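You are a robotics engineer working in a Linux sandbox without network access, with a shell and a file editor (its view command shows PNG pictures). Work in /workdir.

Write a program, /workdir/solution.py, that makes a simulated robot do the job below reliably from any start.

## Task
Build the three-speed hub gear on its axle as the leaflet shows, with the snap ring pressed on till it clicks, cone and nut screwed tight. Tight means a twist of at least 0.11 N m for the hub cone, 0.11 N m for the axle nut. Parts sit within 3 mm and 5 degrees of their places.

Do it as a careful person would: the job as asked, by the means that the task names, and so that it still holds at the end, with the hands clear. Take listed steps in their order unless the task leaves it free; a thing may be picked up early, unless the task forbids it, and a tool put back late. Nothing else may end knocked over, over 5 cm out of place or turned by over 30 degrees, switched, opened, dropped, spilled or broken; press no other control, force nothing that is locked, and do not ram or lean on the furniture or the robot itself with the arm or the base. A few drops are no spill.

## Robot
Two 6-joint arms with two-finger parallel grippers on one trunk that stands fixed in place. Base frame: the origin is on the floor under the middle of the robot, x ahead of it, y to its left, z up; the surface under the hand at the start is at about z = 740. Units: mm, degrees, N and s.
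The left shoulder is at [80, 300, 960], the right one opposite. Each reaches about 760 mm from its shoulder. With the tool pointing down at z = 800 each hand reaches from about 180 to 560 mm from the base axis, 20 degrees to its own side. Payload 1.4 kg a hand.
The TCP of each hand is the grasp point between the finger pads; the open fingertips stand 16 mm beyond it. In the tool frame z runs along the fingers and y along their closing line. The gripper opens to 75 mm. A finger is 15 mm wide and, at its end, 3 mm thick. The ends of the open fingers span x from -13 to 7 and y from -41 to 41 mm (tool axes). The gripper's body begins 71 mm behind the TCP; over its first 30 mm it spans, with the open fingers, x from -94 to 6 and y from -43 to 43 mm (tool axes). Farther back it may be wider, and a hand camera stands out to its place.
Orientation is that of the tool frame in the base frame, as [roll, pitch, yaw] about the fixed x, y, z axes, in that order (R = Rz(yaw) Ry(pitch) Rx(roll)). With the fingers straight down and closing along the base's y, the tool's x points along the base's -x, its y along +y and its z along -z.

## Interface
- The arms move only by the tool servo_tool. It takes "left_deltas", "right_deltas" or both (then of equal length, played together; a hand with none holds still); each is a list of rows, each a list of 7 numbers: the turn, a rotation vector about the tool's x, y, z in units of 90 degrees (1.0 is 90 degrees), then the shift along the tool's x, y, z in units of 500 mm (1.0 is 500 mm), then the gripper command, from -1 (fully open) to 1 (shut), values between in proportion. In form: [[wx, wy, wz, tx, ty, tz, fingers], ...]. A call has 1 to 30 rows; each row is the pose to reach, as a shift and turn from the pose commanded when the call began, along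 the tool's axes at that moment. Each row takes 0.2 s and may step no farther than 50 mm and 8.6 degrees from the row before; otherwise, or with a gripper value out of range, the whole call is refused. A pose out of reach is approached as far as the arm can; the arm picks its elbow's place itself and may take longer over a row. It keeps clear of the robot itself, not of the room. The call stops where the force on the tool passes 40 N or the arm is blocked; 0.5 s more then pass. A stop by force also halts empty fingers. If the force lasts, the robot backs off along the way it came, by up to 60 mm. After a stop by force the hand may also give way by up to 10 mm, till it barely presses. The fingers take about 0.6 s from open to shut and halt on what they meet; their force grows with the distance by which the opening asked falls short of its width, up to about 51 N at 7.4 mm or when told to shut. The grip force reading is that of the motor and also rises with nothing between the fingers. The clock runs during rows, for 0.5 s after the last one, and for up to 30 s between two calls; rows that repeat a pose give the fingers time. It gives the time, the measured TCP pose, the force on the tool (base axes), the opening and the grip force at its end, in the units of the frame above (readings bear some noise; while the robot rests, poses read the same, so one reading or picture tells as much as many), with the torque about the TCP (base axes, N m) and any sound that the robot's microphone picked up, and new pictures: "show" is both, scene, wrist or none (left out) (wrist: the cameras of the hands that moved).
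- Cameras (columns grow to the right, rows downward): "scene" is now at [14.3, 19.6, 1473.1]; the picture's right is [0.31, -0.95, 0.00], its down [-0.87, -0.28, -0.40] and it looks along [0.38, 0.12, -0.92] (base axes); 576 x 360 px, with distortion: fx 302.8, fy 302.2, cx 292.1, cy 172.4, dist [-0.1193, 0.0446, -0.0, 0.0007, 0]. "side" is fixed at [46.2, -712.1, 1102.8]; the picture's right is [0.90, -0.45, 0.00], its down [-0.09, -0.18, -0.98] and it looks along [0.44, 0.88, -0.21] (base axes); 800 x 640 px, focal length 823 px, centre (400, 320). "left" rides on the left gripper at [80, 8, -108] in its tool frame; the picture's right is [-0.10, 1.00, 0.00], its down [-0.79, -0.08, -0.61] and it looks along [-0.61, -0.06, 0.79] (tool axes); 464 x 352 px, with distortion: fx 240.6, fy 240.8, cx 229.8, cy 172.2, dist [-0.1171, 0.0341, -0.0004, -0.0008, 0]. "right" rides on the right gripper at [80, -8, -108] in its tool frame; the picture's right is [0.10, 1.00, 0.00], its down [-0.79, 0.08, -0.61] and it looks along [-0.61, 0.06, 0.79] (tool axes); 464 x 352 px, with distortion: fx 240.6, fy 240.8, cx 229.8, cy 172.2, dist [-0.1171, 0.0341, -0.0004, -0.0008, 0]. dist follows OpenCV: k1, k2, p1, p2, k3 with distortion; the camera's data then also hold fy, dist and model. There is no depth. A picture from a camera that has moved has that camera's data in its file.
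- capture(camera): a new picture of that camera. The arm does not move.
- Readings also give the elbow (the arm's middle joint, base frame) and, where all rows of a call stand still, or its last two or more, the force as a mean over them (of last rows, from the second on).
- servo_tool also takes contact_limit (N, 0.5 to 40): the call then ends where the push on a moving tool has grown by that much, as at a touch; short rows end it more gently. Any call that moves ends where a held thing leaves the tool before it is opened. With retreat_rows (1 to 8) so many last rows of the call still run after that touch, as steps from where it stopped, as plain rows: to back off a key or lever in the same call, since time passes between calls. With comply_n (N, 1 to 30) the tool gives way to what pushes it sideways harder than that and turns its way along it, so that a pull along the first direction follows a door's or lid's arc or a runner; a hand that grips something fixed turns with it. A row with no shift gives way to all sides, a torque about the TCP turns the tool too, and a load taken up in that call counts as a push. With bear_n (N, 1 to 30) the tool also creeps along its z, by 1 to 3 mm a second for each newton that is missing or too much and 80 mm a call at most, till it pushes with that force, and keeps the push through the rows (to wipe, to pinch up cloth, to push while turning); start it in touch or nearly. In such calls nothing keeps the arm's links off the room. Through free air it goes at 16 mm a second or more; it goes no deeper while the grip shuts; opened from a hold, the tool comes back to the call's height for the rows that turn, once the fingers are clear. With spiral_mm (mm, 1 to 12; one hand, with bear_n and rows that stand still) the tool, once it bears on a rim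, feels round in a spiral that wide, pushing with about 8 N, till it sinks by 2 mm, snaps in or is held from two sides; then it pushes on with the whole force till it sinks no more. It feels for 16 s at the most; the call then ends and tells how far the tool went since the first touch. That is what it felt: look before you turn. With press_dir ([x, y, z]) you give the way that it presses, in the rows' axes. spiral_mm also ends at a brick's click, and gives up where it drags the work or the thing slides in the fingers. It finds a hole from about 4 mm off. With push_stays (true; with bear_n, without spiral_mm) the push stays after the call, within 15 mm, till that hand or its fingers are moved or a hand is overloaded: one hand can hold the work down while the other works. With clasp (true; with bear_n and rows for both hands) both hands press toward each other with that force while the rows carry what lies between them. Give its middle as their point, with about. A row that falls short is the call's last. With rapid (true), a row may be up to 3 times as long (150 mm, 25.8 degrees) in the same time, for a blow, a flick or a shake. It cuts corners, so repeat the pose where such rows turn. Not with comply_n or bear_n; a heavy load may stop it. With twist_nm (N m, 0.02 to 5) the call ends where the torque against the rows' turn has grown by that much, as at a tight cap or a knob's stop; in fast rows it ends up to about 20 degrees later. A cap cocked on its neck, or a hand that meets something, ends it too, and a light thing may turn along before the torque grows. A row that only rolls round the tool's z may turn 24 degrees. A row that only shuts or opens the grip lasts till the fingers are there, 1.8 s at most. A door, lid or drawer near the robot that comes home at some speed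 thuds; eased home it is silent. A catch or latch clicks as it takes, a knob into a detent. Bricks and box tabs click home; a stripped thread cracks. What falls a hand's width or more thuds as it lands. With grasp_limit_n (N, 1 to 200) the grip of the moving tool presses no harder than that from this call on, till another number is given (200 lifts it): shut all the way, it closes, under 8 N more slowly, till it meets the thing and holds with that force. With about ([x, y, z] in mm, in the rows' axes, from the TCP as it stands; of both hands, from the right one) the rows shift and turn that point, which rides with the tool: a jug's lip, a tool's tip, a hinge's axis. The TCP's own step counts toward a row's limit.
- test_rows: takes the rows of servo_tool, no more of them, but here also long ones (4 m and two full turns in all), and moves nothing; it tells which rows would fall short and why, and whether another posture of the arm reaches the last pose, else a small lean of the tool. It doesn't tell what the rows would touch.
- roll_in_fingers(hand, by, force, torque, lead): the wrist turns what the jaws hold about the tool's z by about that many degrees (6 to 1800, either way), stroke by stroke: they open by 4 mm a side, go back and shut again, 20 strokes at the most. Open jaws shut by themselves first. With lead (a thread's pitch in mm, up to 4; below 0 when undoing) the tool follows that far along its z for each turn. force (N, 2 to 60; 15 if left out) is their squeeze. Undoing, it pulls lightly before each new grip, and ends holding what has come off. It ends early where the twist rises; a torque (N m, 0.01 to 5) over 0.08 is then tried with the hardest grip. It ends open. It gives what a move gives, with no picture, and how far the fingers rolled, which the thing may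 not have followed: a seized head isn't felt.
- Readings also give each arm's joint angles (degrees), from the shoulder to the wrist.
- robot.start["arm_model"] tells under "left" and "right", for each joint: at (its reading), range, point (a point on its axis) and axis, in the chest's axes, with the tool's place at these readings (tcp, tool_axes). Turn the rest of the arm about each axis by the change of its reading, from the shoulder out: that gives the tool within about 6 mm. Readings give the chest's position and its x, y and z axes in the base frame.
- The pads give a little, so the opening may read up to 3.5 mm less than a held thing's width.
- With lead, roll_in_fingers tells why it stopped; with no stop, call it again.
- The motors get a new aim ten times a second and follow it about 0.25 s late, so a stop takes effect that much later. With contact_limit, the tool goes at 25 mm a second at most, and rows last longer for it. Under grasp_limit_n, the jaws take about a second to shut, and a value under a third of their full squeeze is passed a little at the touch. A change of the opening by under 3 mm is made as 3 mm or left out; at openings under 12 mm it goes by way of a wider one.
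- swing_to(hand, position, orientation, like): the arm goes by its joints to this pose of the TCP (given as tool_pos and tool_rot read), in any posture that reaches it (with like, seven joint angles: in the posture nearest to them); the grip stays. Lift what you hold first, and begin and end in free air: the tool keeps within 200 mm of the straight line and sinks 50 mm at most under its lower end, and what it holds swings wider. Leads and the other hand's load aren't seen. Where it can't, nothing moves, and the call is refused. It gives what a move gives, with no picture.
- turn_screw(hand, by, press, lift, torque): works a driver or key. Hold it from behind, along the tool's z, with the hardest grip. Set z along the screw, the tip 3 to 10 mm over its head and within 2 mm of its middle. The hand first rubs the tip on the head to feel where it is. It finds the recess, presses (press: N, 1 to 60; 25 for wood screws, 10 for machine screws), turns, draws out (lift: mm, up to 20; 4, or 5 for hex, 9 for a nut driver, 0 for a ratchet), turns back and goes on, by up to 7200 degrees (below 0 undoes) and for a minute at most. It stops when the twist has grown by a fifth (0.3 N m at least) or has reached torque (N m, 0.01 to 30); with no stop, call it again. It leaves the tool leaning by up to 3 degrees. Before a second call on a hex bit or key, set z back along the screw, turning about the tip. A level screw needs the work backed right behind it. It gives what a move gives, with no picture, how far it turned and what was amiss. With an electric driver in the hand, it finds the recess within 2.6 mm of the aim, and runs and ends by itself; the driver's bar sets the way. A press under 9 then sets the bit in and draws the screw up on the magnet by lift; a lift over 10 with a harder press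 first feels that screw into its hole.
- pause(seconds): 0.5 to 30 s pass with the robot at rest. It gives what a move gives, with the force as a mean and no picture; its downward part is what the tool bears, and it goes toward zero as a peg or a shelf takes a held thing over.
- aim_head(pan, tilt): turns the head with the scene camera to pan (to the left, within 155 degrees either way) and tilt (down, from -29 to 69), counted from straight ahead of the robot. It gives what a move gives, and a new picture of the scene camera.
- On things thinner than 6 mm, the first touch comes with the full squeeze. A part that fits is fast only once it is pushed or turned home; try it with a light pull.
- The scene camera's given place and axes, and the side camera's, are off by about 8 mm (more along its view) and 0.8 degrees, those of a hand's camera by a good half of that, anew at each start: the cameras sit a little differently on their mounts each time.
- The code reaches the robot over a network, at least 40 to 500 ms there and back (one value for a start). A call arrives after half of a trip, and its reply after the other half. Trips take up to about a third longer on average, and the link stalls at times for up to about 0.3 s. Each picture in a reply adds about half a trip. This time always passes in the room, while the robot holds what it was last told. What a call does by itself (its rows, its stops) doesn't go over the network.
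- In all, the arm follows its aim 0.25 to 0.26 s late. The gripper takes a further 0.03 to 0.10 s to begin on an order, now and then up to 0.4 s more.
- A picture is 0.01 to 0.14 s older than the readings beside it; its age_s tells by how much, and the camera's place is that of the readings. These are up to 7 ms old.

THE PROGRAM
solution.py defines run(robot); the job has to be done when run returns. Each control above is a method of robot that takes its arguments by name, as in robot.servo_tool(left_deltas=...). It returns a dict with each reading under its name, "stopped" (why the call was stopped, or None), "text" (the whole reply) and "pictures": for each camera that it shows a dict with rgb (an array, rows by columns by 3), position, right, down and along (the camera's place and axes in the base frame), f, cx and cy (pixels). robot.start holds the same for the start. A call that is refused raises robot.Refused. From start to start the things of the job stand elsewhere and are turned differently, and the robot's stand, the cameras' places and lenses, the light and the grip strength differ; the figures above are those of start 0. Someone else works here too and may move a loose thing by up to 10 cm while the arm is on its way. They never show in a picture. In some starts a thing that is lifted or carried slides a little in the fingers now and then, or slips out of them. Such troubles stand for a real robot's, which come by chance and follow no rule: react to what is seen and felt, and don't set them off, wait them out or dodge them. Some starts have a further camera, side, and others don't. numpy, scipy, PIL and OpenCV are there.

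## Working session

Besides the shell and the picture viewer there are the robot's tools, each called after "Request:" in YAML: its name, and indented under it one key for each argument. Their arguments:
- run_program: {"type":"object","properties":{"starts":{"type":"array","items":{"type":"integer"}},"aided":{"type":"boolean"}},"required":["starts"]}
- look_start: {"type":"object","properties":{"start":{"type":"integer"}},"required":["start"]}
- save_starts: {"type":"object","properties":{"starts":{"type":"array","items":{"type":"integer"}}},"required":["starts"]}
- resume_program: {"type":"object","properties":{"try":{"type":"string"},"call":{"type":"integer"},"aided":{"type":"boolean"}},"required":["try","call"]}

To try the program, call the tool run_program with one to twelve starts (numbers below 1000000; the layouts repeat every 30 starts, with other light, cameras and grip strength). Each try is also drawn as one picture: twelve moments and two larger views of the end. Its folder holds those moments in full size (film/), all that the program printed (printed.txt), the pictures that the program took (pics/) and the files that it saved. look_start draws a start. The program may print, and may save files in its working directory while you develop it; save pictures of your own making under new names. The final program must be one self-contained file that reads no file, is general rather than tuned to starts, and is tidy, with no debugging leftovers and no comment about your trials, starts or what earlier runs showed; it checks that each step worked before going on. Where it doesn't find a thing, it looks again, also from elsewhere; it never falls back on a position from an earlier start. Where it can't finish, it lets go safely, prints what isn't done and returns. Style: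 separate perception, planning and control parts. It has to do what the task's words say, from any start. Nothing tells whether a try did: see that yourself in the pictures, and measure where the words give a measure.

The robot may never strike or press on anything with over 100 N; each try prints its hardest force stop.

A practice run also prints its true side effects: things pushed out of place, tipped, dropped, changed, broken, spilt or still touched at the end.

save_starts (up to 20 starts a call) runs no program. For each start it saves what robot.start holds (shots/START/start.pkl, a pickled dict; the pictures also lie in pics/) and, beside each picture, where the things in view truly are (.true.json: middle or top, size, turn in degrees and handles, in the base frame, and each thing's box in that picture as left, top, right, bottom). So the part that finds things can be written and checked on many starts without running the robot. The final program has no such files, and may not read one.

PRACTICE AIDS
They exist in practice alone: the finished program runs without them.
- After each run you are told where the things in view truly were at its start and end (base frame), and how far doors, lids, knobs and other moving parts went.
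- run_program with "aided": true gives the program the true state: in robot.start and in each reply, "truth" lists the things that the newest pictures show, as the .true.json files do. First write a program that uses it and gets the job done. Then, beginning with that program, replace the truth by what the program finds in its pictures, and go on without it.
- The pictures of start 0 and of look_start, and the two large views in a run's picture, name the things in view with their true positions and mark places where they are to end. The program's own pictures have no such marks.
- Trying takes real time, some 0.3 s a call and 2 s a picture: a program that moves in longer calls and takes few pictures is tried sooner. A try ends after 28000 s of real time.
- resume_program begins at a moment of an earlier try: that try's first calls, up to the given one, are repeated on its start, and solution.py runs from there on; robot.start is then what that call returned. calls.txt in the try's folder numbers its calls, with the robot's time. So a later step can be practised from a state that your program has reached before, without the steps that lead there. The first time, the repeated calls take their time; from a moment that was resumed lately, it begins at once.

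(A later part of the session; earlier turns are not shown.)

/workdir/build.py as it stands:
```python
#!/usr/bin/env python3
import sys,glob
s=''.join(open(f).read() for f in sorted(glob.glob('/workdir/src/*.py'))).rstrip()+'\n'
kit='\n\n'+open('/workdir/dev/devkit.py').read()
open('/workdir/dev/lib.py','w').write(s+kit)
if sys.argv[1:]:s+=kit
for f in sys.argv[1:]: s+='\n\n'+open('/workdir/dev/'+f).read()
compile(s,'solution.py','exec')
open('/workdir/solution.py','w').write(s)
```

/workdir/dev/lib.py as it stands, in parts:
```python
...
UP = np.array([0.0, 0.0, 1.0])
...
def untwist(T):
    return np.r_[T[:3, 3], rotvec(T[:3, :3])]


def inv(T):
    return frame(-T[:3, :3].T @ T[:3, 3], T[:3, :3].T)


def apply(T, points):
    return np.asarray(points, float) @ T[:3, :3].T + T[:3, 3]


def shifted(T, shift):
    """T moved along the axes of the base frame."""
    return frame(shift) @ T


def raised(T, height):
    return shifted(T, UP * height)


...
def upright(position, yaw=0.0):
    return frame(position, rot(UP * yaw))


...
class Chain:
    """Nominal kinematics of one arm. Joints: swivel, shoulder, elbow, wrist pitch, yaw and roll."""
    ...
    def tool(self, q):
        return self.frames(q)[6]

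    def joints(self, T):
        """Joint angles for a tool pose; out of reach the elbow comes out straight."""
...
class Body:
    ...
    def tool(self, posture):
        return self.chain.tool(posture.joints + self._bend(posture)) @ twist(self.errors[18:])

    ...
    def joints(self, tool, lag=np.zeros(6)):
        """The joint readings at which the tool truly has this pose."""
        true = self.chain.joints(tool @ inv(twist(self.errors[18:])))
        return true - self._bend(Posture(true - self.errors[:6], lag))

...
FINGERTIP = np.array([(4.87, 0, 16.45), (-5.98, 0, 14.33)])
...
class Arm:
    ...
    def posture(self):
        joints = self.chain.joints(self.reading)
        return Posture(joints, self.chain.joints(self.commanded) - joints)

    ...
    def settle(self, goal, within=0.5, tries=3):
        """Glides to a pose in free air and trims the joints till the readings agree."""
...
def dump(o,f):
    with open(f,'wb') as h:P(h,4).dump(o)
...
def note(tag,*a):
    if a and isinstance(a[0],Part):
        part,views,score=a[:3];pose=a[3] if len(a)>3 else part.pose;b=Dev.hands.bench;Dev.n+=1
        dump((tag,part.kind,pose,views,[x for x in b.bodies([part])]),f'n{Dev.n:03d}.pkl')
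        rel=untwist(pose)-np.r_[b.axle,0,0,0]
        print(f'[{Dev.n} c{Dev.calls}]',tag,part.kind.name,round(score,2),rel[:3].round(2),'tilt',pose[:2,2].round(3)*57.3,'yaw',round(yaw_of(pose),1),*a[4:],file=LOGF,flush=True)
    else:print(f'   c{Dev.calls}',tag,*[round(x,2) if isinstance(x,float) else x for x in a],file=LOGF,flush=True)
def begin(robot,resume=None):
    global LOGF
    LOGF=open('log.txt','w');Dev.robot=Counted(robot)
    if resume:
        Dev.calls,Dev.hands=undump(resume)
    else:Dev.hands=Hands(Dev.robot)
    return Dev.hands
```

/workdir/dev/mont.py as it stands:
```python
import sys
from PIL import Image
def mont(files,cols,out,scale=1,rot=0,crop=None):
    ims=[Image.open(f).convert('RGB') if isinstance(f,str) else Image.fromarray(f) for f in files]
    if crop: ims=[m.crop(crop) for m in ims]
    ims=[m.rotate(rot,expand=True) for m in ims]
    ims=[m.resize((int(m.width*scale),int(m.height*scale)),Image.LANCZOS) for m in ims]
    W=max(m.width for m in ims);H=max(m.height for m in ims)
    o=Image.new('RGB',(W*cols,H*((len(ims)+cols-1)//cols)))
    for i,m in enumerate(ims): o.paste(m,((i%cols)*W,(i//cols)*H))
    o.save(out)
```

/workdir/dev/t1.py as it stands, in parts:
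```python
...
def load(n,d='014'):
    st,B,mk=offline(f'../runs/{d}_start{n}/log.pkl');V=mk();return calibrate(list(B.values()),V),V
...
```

View /workdir/pics/a.png

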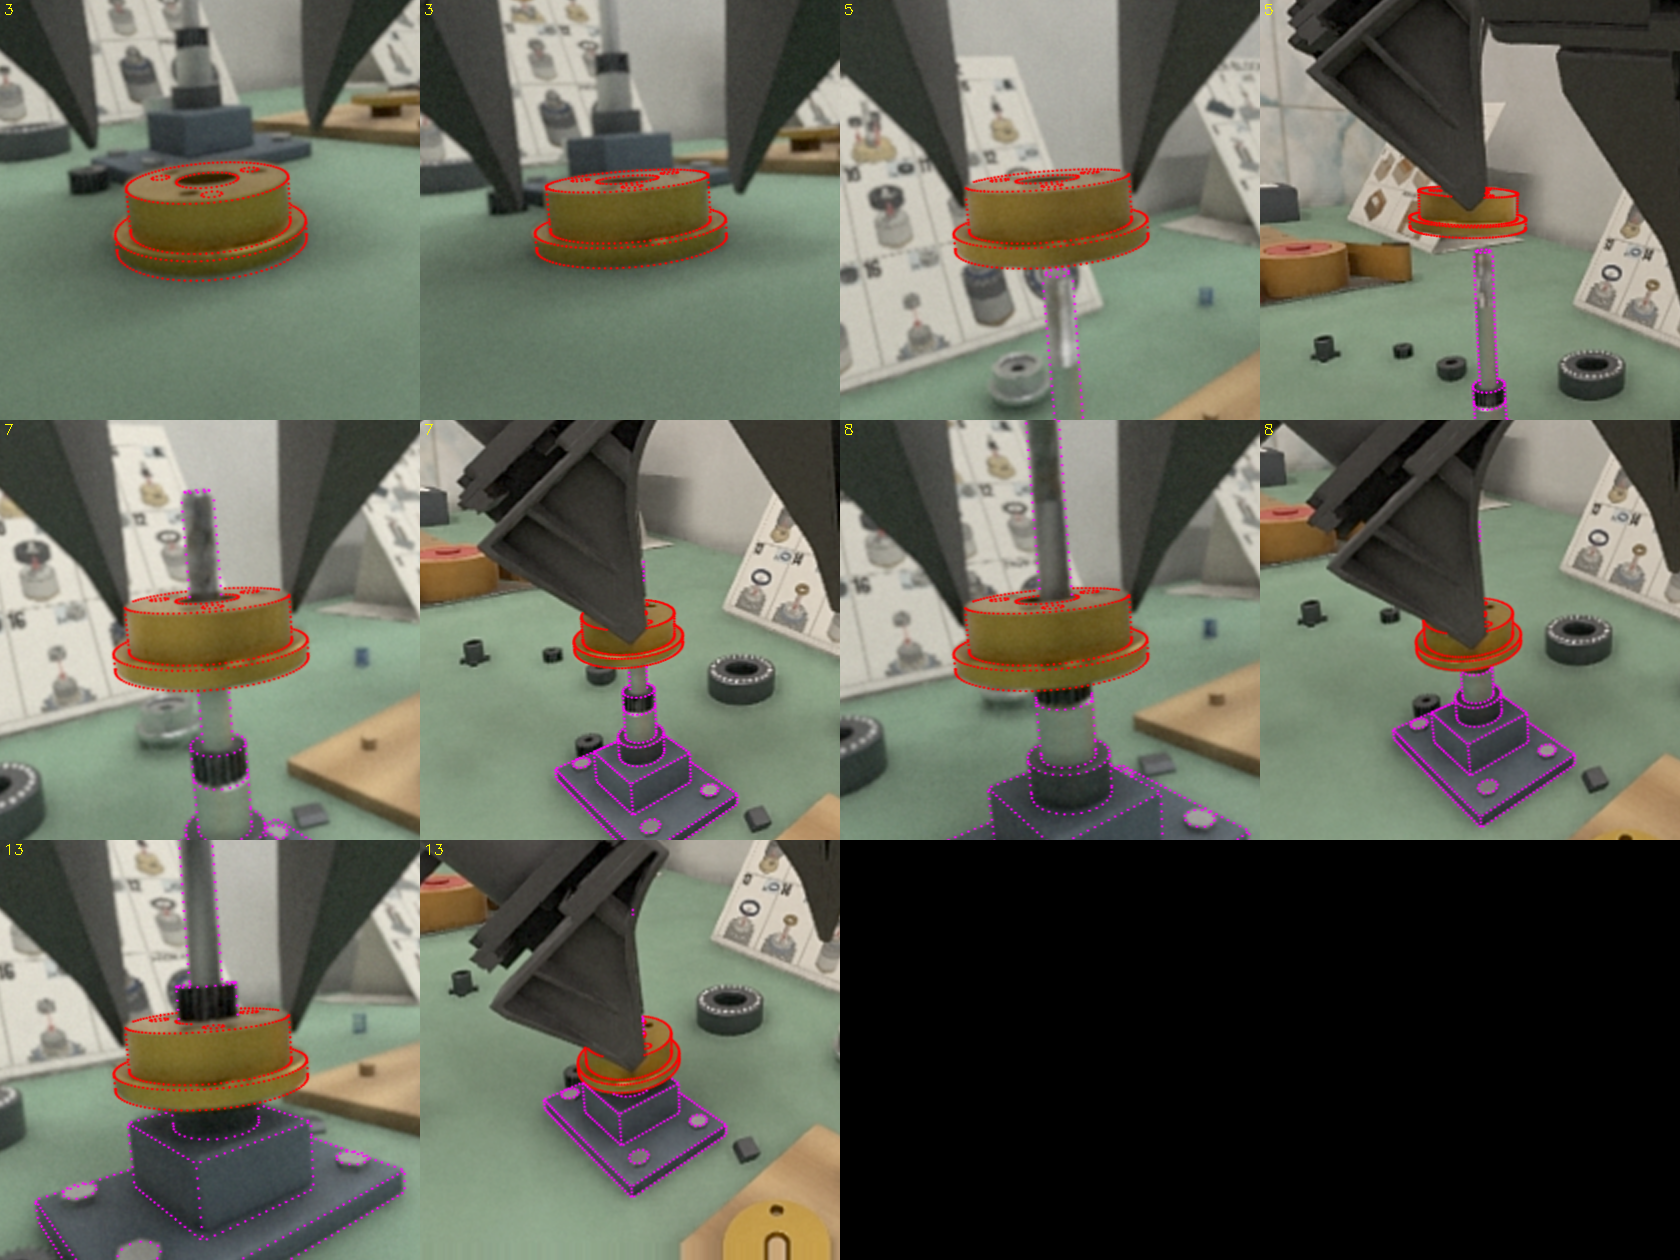

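```bash
cd /workdir; cat > dev/x2.py <<'EOF'
def run(robot):
    h=begin(robot,'/workdir/runs/015_start0/cp_over.pkl');b=h.bench;arm=h.arms[0];seat=upright(b.axle+UP*40.8,30)
    send=arm._send;R=[]
    def s2(c,**o):
        q0=arm.posture.joints;c0=arm.chain.joints(arm.commanded);send(c,**o);q=arm.posture.joints
        R.append((c0,q0,np.array(c),q));note('dc',c[-1]-c0,'dq',q-q0,'lag',c[-1]-q,'err',apply(arm.tool,FINGERTIP[0])-apply(G,FINGERTIP[0]))
    arm._send=s2
    for z,d in((130,0),(120,0),(150,2),(125,-1)):
        G=shifted(raised(seat,z),(d,d,0))@inv(arm.hold);note('goal',z);arm.settle(G,.2,5)
    pickle.dump(R,open('R.pkl','wb'))
EOF
./build.py x2.py
```

```text
(no output)
```

Request:
resume_program:
  try: "015_start0"
  call: 102

```text
start 0: the program ran to its end; ended at 200 s after 24 calls; force stops 0; side effects: hub cage is still touched; picture: runs/016_start0/film.png
truly, at the start (base frame, mm): planet cage middle [369.0, 134.0, 749.0], turned -79.0 degrees; pinion pin middle [384.0, -37.0, 764.0], turned -88.0 degrees; planet pinion middle [455.0, 141.0, 745.0], turned 22.0 degrees; pinion pin middle [385.0, -77.0, 764.0], turned -88.0 degrees; planet pinion middle [498.0, 298.0, 745.0], turned 144.0 degrees; pinion pin middle [387.0, -117.0, 764.0], turned -88.0 degrees; planet pinion middle [307.0, 232.0, 745.0], turned 96.0 degrees; cage plate middle [441.0, -50.0, 762.0], turned -48.0 degrees; sliding clutch middle [444.0, 341.0, 749.0], turned 67.0 degrees; gear ring middle [308.0, 426.0, 760.0], turned -89.0 degrees; clutch spring middle [626.0, -198.0, 749.0], turned -124.0 degrees; pawl middle [251.0, -50.0, 747.0], turned -121.0 degrees; pawl middle [488.0, 14.0, 742.0], turned 155.0 degrees; ball ring middle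 [590.0, 136.0, 750.0], turned -142.0 degrees; sprocket driver middle [613.0, 18.0, 754.0], turned 65.0 degrees; sprocket middle [464.0, -134.0, 762.0], turned -78.0 degrees
truly, at the end (base frame, mm): planet cage middle [456.0, 79.0, 916.0], turned -79.0 degrees; pinion pin middle [384.0, -37.0, 764.0], turned -88.0 degrees; planet pinion middle [455.0, 141.0, 745.0], turned 22.0 degrees; pinion pin middle [385.0, -77.0, 764.0], turned -88.0 degrees; planet pinion middle [498.0, 298.0, 745.0], turned 144.0 degrees; pinion pin middle [387.0, -117.0, 764.0], turned -88.0 degrees; planet pinion middle [307.0, 232.0, 745.0], turned 96.0 degrees; cage plate middle [441.0, -50.0, 762.0], turned -48.0 degrees; sliding clutch middle [444.0, 341.0, 749.0], turned 67.0 degrees; gear ring middle [308.0, 426.0, 760.0], turned -89.0 degrees; clutch spring middle [626.0, -198.0, 749.0], turned -124.0 degrees; pawl middle [251.0, -50.0, 747.0], turned -121.0 degrees; pawl middle [488.0, 14.0, 742.0], turned 155.0 degrees; ball ring middle [590.0, 136.0, 750.0], turned -142.0 degrees; sprocket driver middle [613.0, 18.0, 754.0], turned 65.0 degrees; sprocket middle [464.0, -134.0, 762.0], turned -78.0 degrees
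```

```bash
cd /workdir; ls runs | tail -1; cat runs/016*/log.txt; tail -5 runs/016*/printed.txt; head -c 600 runs/016*/calls.txt
```

```text
016_start0
   c102 goal 130
   c103 dc [ 0.36 -0.97 -0.75  2.25  1.47  1.79] dq [ 0.17 -0.47 -1.04  1.32  0.33  0.6 ] lag [-0.11 -0.6  -0.22 -0.66  0.4   0.35] err [-2.92  4.5  -5.35]
   c104 dc [-0.41 -0.3   0.18 -2.46  0.15 -1.64] dq [-0.28 -0.41 -0.16 -0.31  0.18 -0.54] lag [-0.24 -0.49  0.12 -2.81  0.37 -0.75] err [-2.86  0.5  -0.65]
   c105 dc [ 0.28  0.71  0.5  -0.95 -0.21  1.49] dq [ 0.2   0.36 -0.02 -0.73  0.12  0.25] lag [-0.17 -0.13  0.64 -3.02  0.04  0.5 ] err [ 0.02  0.39 -1.38]
   c106 dc [-0.33 -0.85  0.17 -0.22 -1.18 -1.05] dq [-0.47 -0.37  0.55 -0.56 -1.   -0.14] lag [-0.03 -0.61  0.25 -2.68 -0.14 -0.41] err [-1.13 -0.46 -0.9 ]
   c107 dc [ 0.53  0.72 -0.89  1.54  1.69  1.09] dq [ 0.34  0.04 -0.36 -0.12  0.85  0.26] lag [ 0.17  0.07 -0.27 -1.01  0.7   0.42] err [ 1.73 -0.52  1.86]
   c108 dc [-0.14  0.08  0.13  0.47 -0.01 -1.47] dq [-0.05  0.25 -0.25  0.81  0.14 -0.31] lag [ 0.08 -0.1   0.11 -1.36  0.54 -0.74] err [-0.72 -0.65 -0.74]
   c108 goal 120
   c109 dc [ 0.1   0.78  1.87 -3.25 -0.    1.35] dq [ 0.15  0.76  1.91 -2.16  0.1   0.07] lag [ 0.03 -0.08  0.07 -2.45  0.44  0.54] err [-2.42  1.5  -3.58]
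   c110 dc [-0.27 -0.75 -0.68 -0.45 -1.33 -0.18] dq [-0.33 -0.4  -0.05 -0.9  -0.48  0.02] lag [ 0.08 -0.44 -0.57 -2.   -0.41  0.35] err [ 0.09 -2.18  2.23]
   c111 dc [ 0.41  0.85 -0.11  1.65 -0.06 -0.29] dq [ 0.32  0.36 -0.62  0.94 -0.31 -0.  ] lag [ 0.18  0.05 -0.05 -1.3  -0.16  0.06] err [1.42 1.19 1.07]
   c112 dc [-0.31 -0.72  1.   -1.7   1.38  0.15] dq [-0.12 -0.38  1.07 -0.74  0.69 -0.01] lag [-0.02 -0.29 -0.12 -2.25  0.52  0.23] err [-2.01  0.43 -1.17]
   c113 dc [ 0.14  0.86 -1.06  1.45 -1.03 -0.11] dq [ 0.15  0.24 -0.3  -0.05 -0.16  0.03] lag [-0.03  0.33 -0.88 -0.75 -0.35  0.09] err [-0.22  0.27 -0.8 ]
   c114 dc [-0.25  0.02 -0.25  0.3  -0.5  -0.04] dq [-0.26  0.45 -1.03  0.73 -0.66 -0.03] lag [-0.02 -0.09 -0.1  -1.19 -0.2   0.08] err [ 1.85 -0.86  0.61]
   c114 goal 150
   c115 dc [ 0.64 -2.52 -4.91  7.03  1.41  0.72] dq [ 0.73 -2.34 -4.23  6.12  0.89  0.39] lag [-0.11 -0.27 -0.78 -0.28  0.32  0.4 ] err [1.98 0.77 1.19]
   c116 dc [-0.36 -0.01  0.6   0.27  0.08 -0.81] dq [-0.13 -0.09 -0.01  0.84  0.35 -0.03] lag [-0.34 -0.19 -0.18 -0.85  0.06 -0.38] err [-1.99 -0.09 -0.2 ]
   c117 dc [-0.02  0.59  0.1  -1.77 -1.46  0.73] dq [-0.15  0.08  0.02 -0.17 -0.93 -0.04] lag [-0.21  0.32 -0.1  -2.44 -0.47  0.39] err [-0.92  0.77 -0.59]
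   c118 dc [ 0.32  0.02  0.07 -0.4   1.47 -0.35] dq [ 0.04  0.09  0.03 -0.3   0.31  0.08] lag [ 0.07  0.26 -0.05 -2.54  0.68 -0.04] err [ 0.04  0.66 -0.74]
   c119 dc [ 0.07 -0.58  0.04 -0.1   0.35 -0.05] dq [ 0.19 -0.1  -0.02 -0.05  0.51 -0.02] lag [-0.05 -0.23 -0.   -2.59  0.53 -0.07] err [0.14 0.37 0.2 ]
   c120 dc [-0.31  0.09  0.05 -0.05 -1.06  0.22] dq [-0.25 -0.02  0.09 -0.1  -0.23 -0.03] lag [-0.12 -0.12 -0.05 -2.55 -0.3   0.18] err [-0.95 -1.46 -0.02]
   c120 goal 125
   c121 dc [-0.64  1.93  4.25 -5.71 -0.96 -1.56] dq [-0.58  1.67  4.21 -5.62 -0.75 -0.86] lag [-0.18  0.14 -0.01 -2.64 -0.51 -0.52] err [-0.74 -0.57 -1.68]
   c122 dc [ 0.27 -0.81  0.02 -0.04  0.41  1.73] dq [ 0.13 -0.13  0.24 -0.61  0.13  0.8 ] lag [-0.04 -0.53 -0.23 -2.07 -0.22  0.41] err [ 1.15  0.19 -0.51]
   c123 dc [-0.26 -0.07 -0.7   1.76 -0.37 -1.67] dq [-0.41  0.01 -0.66  0.43 -0.52 -0.7 ] lag [ 0.11 -0.61 -0.27 -0.74 -0.07 -0.56] err [ 1.67 -2.5   2.68]
   c124 dc [ 0.53 -0.08  0.96  0.13  1.6   1.63] dq [0.65 0.01 0.72 0.34 1.01 0.73] lag [-0.01 -0.7  -0.03 -0.94  0.51  0.34] err [-1.02  2.89 -3.08]
   c125 dc [-0.5  -0.09 -0.78 -1.4  -1.36 -1.69] dq [-0.41 -0.12 -0.54 -0.08 -0.54 -0.62] lag [-0.1  -0.67 -0.27 -2.27 -0.31 -0.73] err [ 0.12 -1.53  1.67]
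   c126 dc [ 0.32  0.24  0.78 -0.13 -0.02  1.52] dq [ 0.18  0.01  0.2  -0.11 -0.08  0.13] lag [ 0.04 -0.43  0.3  -2.28 -0.25  0.66] err [0.43 0.66 0.3 ]
1 1.1 s swing_to
2 2.3 s swing_to
3 4.4 s servo_tool
4 5.7 s pause
5 5.9 s capture
6 8.8 s servo_tool
7 10.0 s pause
8 10.3 s capture
9 12.9 s servo_tool
10 14.2 s pause
11 14.4 s capture
12 17.1 s servo_tool
13 18.3 s pause
14 18.5 s capture
15 21.2 s servo_tool
16 22.4 s pause
17 22.7 s capture
18 24.9 s servo_tool
19 26.2 s pause
20 26.4 s capture
21 29.1 s servo_tool
22 30.3 s pause
23 30.5 s capture
24 33.8 s servo_tool
25 35.0 s pause
26 35.3 s capture
27 37.8 s servo_tool
28 39.0 s pause
29 39.3 s capture
30 41.3 s servo_tool
31 42.6 s pause
32 42.9 s capture
33 45.4 s servo_tool
34 46.
```

```bash
cd /workdir; cat dev/x_ctl.py; cat dev/plot.py; ls runs/012_start0 runs/011_start0; cat runs/012_start0/printed.txt | tail -20 | cut -c1-200
```

```text
import pickle
np.set_printoptions(precision=2,suppress=True,linewidth=200)
LOG=[]
def run(robot):
    sides=('left','right');sg=dict(left=1,right=-1)
    ch={s:Chain(robot.start['arm_model'][s],np.array([0,0,960.])) for s in sides}
    def read(r,s): return frame(r[s+'_tool_pos'],Rotation.from_euler('xyz',r[s+'_tool_rot'],degrees=True).as_matrix())
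    C={};S={}
    def send(Q,tag):
        kw={s+'_deltas':[[float(a) for a in (*(x[3:]/90),*(x[:3]/500),1)] for x in (untwist(inv(C[s])@ch[s].tool(q)) for q in Q[s])] for s in sides}
        r=robot.servo_tool(**kw,show='none');S['r']=r
        for s in sides:C[s]=ch[s].tool(Q[s][-1])
        LOG.append((tag,{s:(np.array(Q[s]),ch[s].joints(read(r,s)),r[s+'_joint angles'],r[s+'_wrist_force'],r[s+'_wrist_torque']) for s in sides},r['clock']))
        if r['stopped']:print(r['stopped'])
    def ramp(goal,n,tag,hold=1):
        Q={}
        for s in sides:
            a=ch[s].joints(C[s]);Q[s]=[a+(goal[s]-a)*min(1,(k+1)/n) for k in range(n+hold)]
        send(Q,tag)
    for s in sides:
        T=leaning([520,150*sg[s],930],-20*sg[s],42 if s=='left' else 25)
        robot.swing_to(hand=s,position=list(T[:3,3]),orientation=list(Rotation.from_matrix(T[:3,:3]).as_euler('xyz',degrees=True)));C[s]=T
    q0={s:ch[s].joints(C[s]) for s in sides}
    ramp(q0,4,'shut')
    rng=np.random.default_rng(0)
    band=np.array([.1,.3,.3,.55,.5,.6])
    for n in(1,3,8):
        for i in range(25):
            d=rng.choice([-1,1],6)*(band+rng.uniform(0,.5,6))
            ramp({s:q0[s]+d for s in sides},n,f'r{n}')
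    for i in range(12):
        d=rng.uniform(-3,3,6);ramp({s:q0[s]+d for s in sides},3,'away')
        A=[(-1)**k*band*a for k,a in enumerate(np.linspace(1.8,.4,8))]
        send({s:[q0[s]+d*.5,q0[s]]+[q0[s]+a for a in A for _ in range(1+i%2)]+[q0[s]]*2 for s in sides},f'dither{i%2}')
    for i in range(12):
        d=rng.uniform(-3,3,6);ramp({s:q0[s]+d for s in sides},3,'away')
        ramp({s:q0[s]-2.5*band-.2 for s in sides},3,'pre')
        ramp(q0,6,'mono')
    pickle.dump((LOG,q0),open('log.pkl','wb'))
import numpy as np,cv2
def panels(P,cols,out,W=300,H=220):
    rows=(len(P)+cols-1)//cols;im=np.full((rows*H,cols*W,3),255,np.uint8);C=[(0,0,220),(0,150,0),(220,0,0),(0,140,220),(160,0,160),(90,90,90)]
    for k,(title,series) in enumerate(P):
        x0,y0=k%cols*W,k//cols*H;X=np.concatenate([s[0] for s in series]);Y=np.concatenate([s[1] for s in series]);a,b,c,d=X.min(),X.max()+1e-9,Y.min(),Y.max()+1e-9
        f=lambda x,y:(int(x0+10+(x-a)/(b-a)*(W-20)),int(y0+H-10-(y-c)/(d-c)*(H-35)))
        cv2.rectangle(im,(x0,y0),(x0+W,y0+H),(0,0,0))
        if c<0<d:cv2.line(im,f(a,0),f(b,0),(200,200,200))
        if a<0<b:cv2.line(im,f(0,c),f(0,d),(200,200,200))
        cv2.putText(im,f'{title} x {a:.3g}..{b:.3g} y {c:.3g}..{d:.3g}',(x0+3,y0+13),0,.38,(0,0,0),1,cv2.LINE_AA)
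        for j,s in enumerate(series):
            for i,(x,y) in enumerate(zip(s[0],s[1])):
                cv2.circle(im,f(x,y),2,C[j%6],-1)
                if len(s)>2 and i:cv2.line(im,f(s[0][i-1],s[1][i-1]),f(x,y),C[j%6])
    cv2.imwrite(out,im)
runs/011_start0:
calls.txt
film
film.png
pics
printed.txt
solution.py

runs/012_start0:
calls.txt
film
film.png
log.pkl
pics
printed.txt
solution.py
10 23.0 [ 4.83  6.3  -7.73  8.4   5.26  0.12] 29.5
-20 23.0 [ 3.73  8.04 -8.3   8.46  1.26  0.11] 33.6
-25 -6.0 [-3.71  6.96 -5.68  7.12  0.06  0.46] 38.5
10 -6.0 [-4.84  5.52 -6.33  6.97 -3.34 -2.08] 42.8
40 -6.0 [-5.39  2.   -6.58  6.93 -5.92 -3.69] 46.9
70 -6.0 [-5.23 -2.69 -6.48  7.03 -6.44 -3.99] 51.3
58 23.0 [-14.91  -5.79  -7.25 -15.1   -7.01  -3.89] 54.4
35 23.0 [-14.64  -3.16  -2.22 -17.38 -17.57  -3.26] 58.3
10 23.0 [-15.34  -0.13   9.65 -22.25 -25.45  -1.51] 62.2
-20 23.0 [-45.36  -0.14   9.73 -22.33 -25.45  -1.53] 64.8
clock: 66.1
left_tool_pos: [376.9, 424.1, 970.1]
left_tool_rot: [179.5, 7.5, -158.4]
left_wrist_force: [1.1, -0.5, -0.5]
left_wrist_torque: [0.01, -0.03, 0.03]
left_opening: 75.0
left_gripper_force: 0.2
left_joint angles: [-21.2, 17.7, 0.0, 85.4, 69.3, 90.5, 0.4]
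left_elbow: [153.1, 335.9, 1212.2]
r
```

```bash
cd /workdir/dev; cat > t2.py <<'EOF'
from dv import *
L,q0=pickle.load(open('../runs/012_start0/log.pkl','rb'));st=pickle.load(open('../shots/0/start.pkl','rb'))
for s in('left','right'):
    ch=Chain(st['arm_model'][s],np.array([0,0,960.]));T0=ch.tool(q0[s])
    for tag in('dither0','dither1','mono','pre'):
        Q=np.array([l[1][s][1] for l in L if l[0]==tag]);E=np.array([untwist(inv(T0)@ch.tool(q)) for q in Q])
        print(s,tag,'mean',(Q-q0[s]).mean(0),'sd',Q.std(0),'cart sd',E.std(0))
s='left';Q=np.array([l[1][s][1] for l in L if l[0]=='mono']);print(np.corrcoef(Q.T));print((Q-Q.mean(0)))
EOF
python t2.py
```

```text
Traceback (most recent call last):
  File "/workdir/dev/t2.py", line 4, in <module>
    ch=Chain(st['arm_model'][s],np.array([0,0,960.]));T0=ch.tool(q0[s])
                                                                 ~~^^^
TypeError: list indices must be integers or slices, not str
```

```bash
cd /workdir/dev; ls ../runs/*/log.pkl | tr '\n' ' '; grep -l "dither" ../runs/*/solution.py; diff <(tail -42 ../runs/012_start0/solution.py) x_ctl.py | head -40
```

```text
../runs/007_start22/log.pkl ../runs/008_start10/log.pkl ../runs/008_start22/log.pkl ../runs/008_start3/log.pkl ../runs/010_start26/log.pkl ../runs/012_start0/log.pkl ../runs/013_start0/log.pkl ../runs/014_start0/log.pkl ../runs/014_start20/log.pkl ../runs/014_start25/log.pkl ../runs/014_start26/log.pkl ../runs/014_start28/log.pkl ../runs/014_start3/log.pkl ../runs/014_start7/log.pkl ../runs/014_start8/log.pkl ../runs/010_start26/solution.py
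1,27d0
<             self.aim = joints + self.trim
<             commands.append(self.aim + self.lead + self.chain.torques(joints, -force * UP) / self.STIFFNESS)
<         self._send(commands, **options)
< 
<     def swing(self, joints):
<         """Moves by the joints, easing in and out."""
<         start, self.trim = self.aim, np.zeros(6)
<         n = math.ceil(np.abs(joints - start).max() / 4.5) + 2
<         self.follow([start + (joints - start) * part for part in eased(n)])
< 
<     def glide(self, goal, speed=60.0):
<         """Moves the tool along a straight line, at so many millimetres a second."""
<         start, lag = self.body.tool(Posture(self.aim - self.trim, self.lead)), self.lead
<         step = untwist(inv(start) @ goal)
<         n = math.ceil(max(norm(step[:3]) / (0.2 * speed), norm(step[3:]) / 4)) + 1
<         self.follow([self.body.joints(between(start, goal, part), lag) for part in eased(n)])
< 
<     def grip(self, opening, **options):
<         self.asked_opening = float(np.clip(opening, 0, self.WIDE))
<         self._send([self.chain.joints(self.commanded)] * 3, **options)
< 
< 
< def eased(n):
<     parts = np.arange(1, n + 1) / n
<     return parts - 0.7 * np.sin(2 * np.pi * parts) / (2 * np.pi)
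< 
< 
29a3
> LOG=[]
31,42c5,39
<     arms=[Arm(robot,s) for s in('left','right')];arms[0].other,arms[1].other=arms[::-1];LOG=[]
<     def at(a,sw,r,z,p):
<         az=-a.sign*sw;return a.chain.joints(leaning(np.r_[a.chain.base[:2]+direction(az)[:2]*r,z],az,p))
<     for a in arms:a.reset(at(a,-15,340,960,0))
<     for a in arms:
<         for r,z,p,sws in((320,930,-22,(-25,10,40,70)),(440,930,12,(58,35,10,-20))):
<             for sw in sws:
<                 q=at(a,sw,r,z,p);a.swing(q);v=a.look();LOG.append(('sweep',a.side,tuple(v.posture),a.reply,v.picture))
<                 print(sw,a.chain.margin(q).round(),q-v.posture.joints,a.reply['clock'])
```

```bash
cd /workdir/dev; sed -i 's#012_start0#010_start26#; s#shots/0/#shots/26/#' t2.py; python t2.py
```

```text
left dither0 mean [-0.    0.12  0.08  0.13  0.07  0.08] sd [0.08 0.08 0.14 0.17 0.24 0.11] cart sd [1.25 1.19 0.39 0.27 0.22 0.11]
left dither1 mean [0.03 0.07 0.07 0.09 0.04 0.04] sd [0.05 0.12 0.17 0.06 0.07 0.06] cart sd [1.64 0.41 0.76 0.07 0.24 0.05]
left mono mean [-0.05 -0.21 -0.08 -0.57 -0.56 -0.58] sd [0.05 0.07 0.11 0.11 0.07 0.1 ] cart sd [0.53 0.47 0.3  0.08 0.1  0.11]
left pre mean [-0.48 -0.93 -0.92 -0.89 -1.22 -1.31] sd [0.15 0.19 0.21 0.25 0.43 0.13] cart sd [1.54 1.63 1.3  0.42 0.22 0.14]
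right dither0 mean [-0.   -0.07  0.33 -0.13  0.09  0.04] sd [0.06 0.03 0.25 0.1  0.11 0.1 ] cart sd [1.5  0.5  0.73 0.1  0.24 0.09]
right dither1 mean [-0.02 -0.    0.22 -0.19 -0.04 -0.09] sd [0.05 0.12 0.18 0.18 0.05 0.11] cart sd [0.52 0.37 0.39 0.04 0.15 0.08]
right mono mean [-0.1  -0.35  0.28 -0.81 -0.38 -0.6 ] sd [0.06 0.11 0.2  0.21 0.18 0.07] cart sd [0.64 0.46 0.5  0.17 0.16 0.05]
right pre mean [-0.54 -0.95 -0.77 -1.24 -1.22 -1.28] sd [0.14 0.29 0.27 0.32 0.35 0.09] cart sd [1.06 1.61 1.96 0.35 0.23 0.13]
[[ 1.    0.55 -0.37 -0.   -0.22 -0.1 ]
 [ 0.55  1.   -0.74  0.44  0.29 -0.22]
 [-0.37 -0.74  1.   -0.64  0.02  0.07]
 [-0.    0.44 -0.64  1.   -0.05 -0.2 ]
 [-0.22  0.29  0.02 -0.05  1.    0.21]
 [-0.1  -0.22  0.07 -0.2   0.21  1.  ]]
[[ 0.03  0.09 -0.05  0.01  0.1   0.03]
 [ 0.02 -0.04  0.05 -0.16 -0.07 -0.05]
 [-0.02  0.05 -0.01  0.21 -0.01 -0.07]
 [ 0.02 -0.08  0.17 -0.14 -0.    0.25]
 [ 0.06  0.08 -0.12 -0.01 -0.05 -0.02]
 [ 0.07  0.08 -0.18  0.14 -0.11 -0.08]
 [ 0.   -0.05  0.03 -0.03  0.01 -0.06]
 [-0.05 -0.04  0.06  0.03  0.04 -0.03]
 [-0.07 -0.15  0.06  0.04 -0.1   0.03]
 [-0.03  0.06 -0.21  0.1   0.1   0.14]
 [ 0.02 -0.01  0.11 -0.05  0.06 -0.12]
 [-0.06 -0.    0.09 -0.13  0.04 -0.04]]
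```

```bash
cd /workdir; wc -l src/* dev/*.py; cat build.py; ls runs
```

```text
    13 src/00_head.py
   114 src/10_geometry.py
    83 src/20_kinematics.py
   116 src/30_shapes.py
    49 src/32_models.py
    85 src/34_parts.py
   164 src/40_vision.py
    46 src/42_colour.py
   120 src/45_calibration.py
   119 src/47_finding.py
   190 src/48_survey.py
   178 src/50_planning.py
   141 src/60_arm.py
   119 src/70_handling.py
    40 dev/base.py
    46 dev/devkit.py
    19 dev/dimfit.py
    56 dev/dims.py
    67 dev/dv.py
    51 dev/fing.py
    17 dev/fx.py
    14 dev/fxall.py
    31 dev/geo1.py
    22 dev/geo2.py
    27 dev/kerr.py
    56 dev/kerr2.py
    29 dev/kin.py
  1583 dev/lib.py
    11 dev/mont.py
    15 dev/plot.py
    10 dev/sn.py
    10 dev/steps.py
    14 dev/stiff.py
    23 dev/t1.py
     8 dev/t2.py
    34 dev/tray.py
    33 dev/truecam.py
   126 dev/vis.py
    14 dev/x1.py
    10 dev/x2.py
    39 dev/x_ctl.py
    14 dev/x_sweep.py
  3956 total
#!/usr/bin/env python3
import sys,glob
s=''.join(open(f).read() for f in sorted(glob.glob('/workdir/src/*.py'))).rstrip()+'\n'
kit='\n\n'+open('/workdir/dev/devkit.py').read()
open('/workdir/dev/lib.py','w').write(s+kit)
if sys.argv[1:]:s+=kit
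for f in sys.argv[1:]: s+='\n\n'+open('/workdir/dev/'+f).read()
compile(s,'solution.py','exec')
open('/workdir/solution.py','w').write(s)
003_start0
004_start4
005_start4
006_start22
007_start22
008_start10
008_start22
008_start3
009_start26
010_start26
011_start0
011_start8
012_start0
013_start0
014_start0
014_start20
014_start25
014_start26
014_start28
014_start3
014_start7
014_start8
015_start0
016_start0
```

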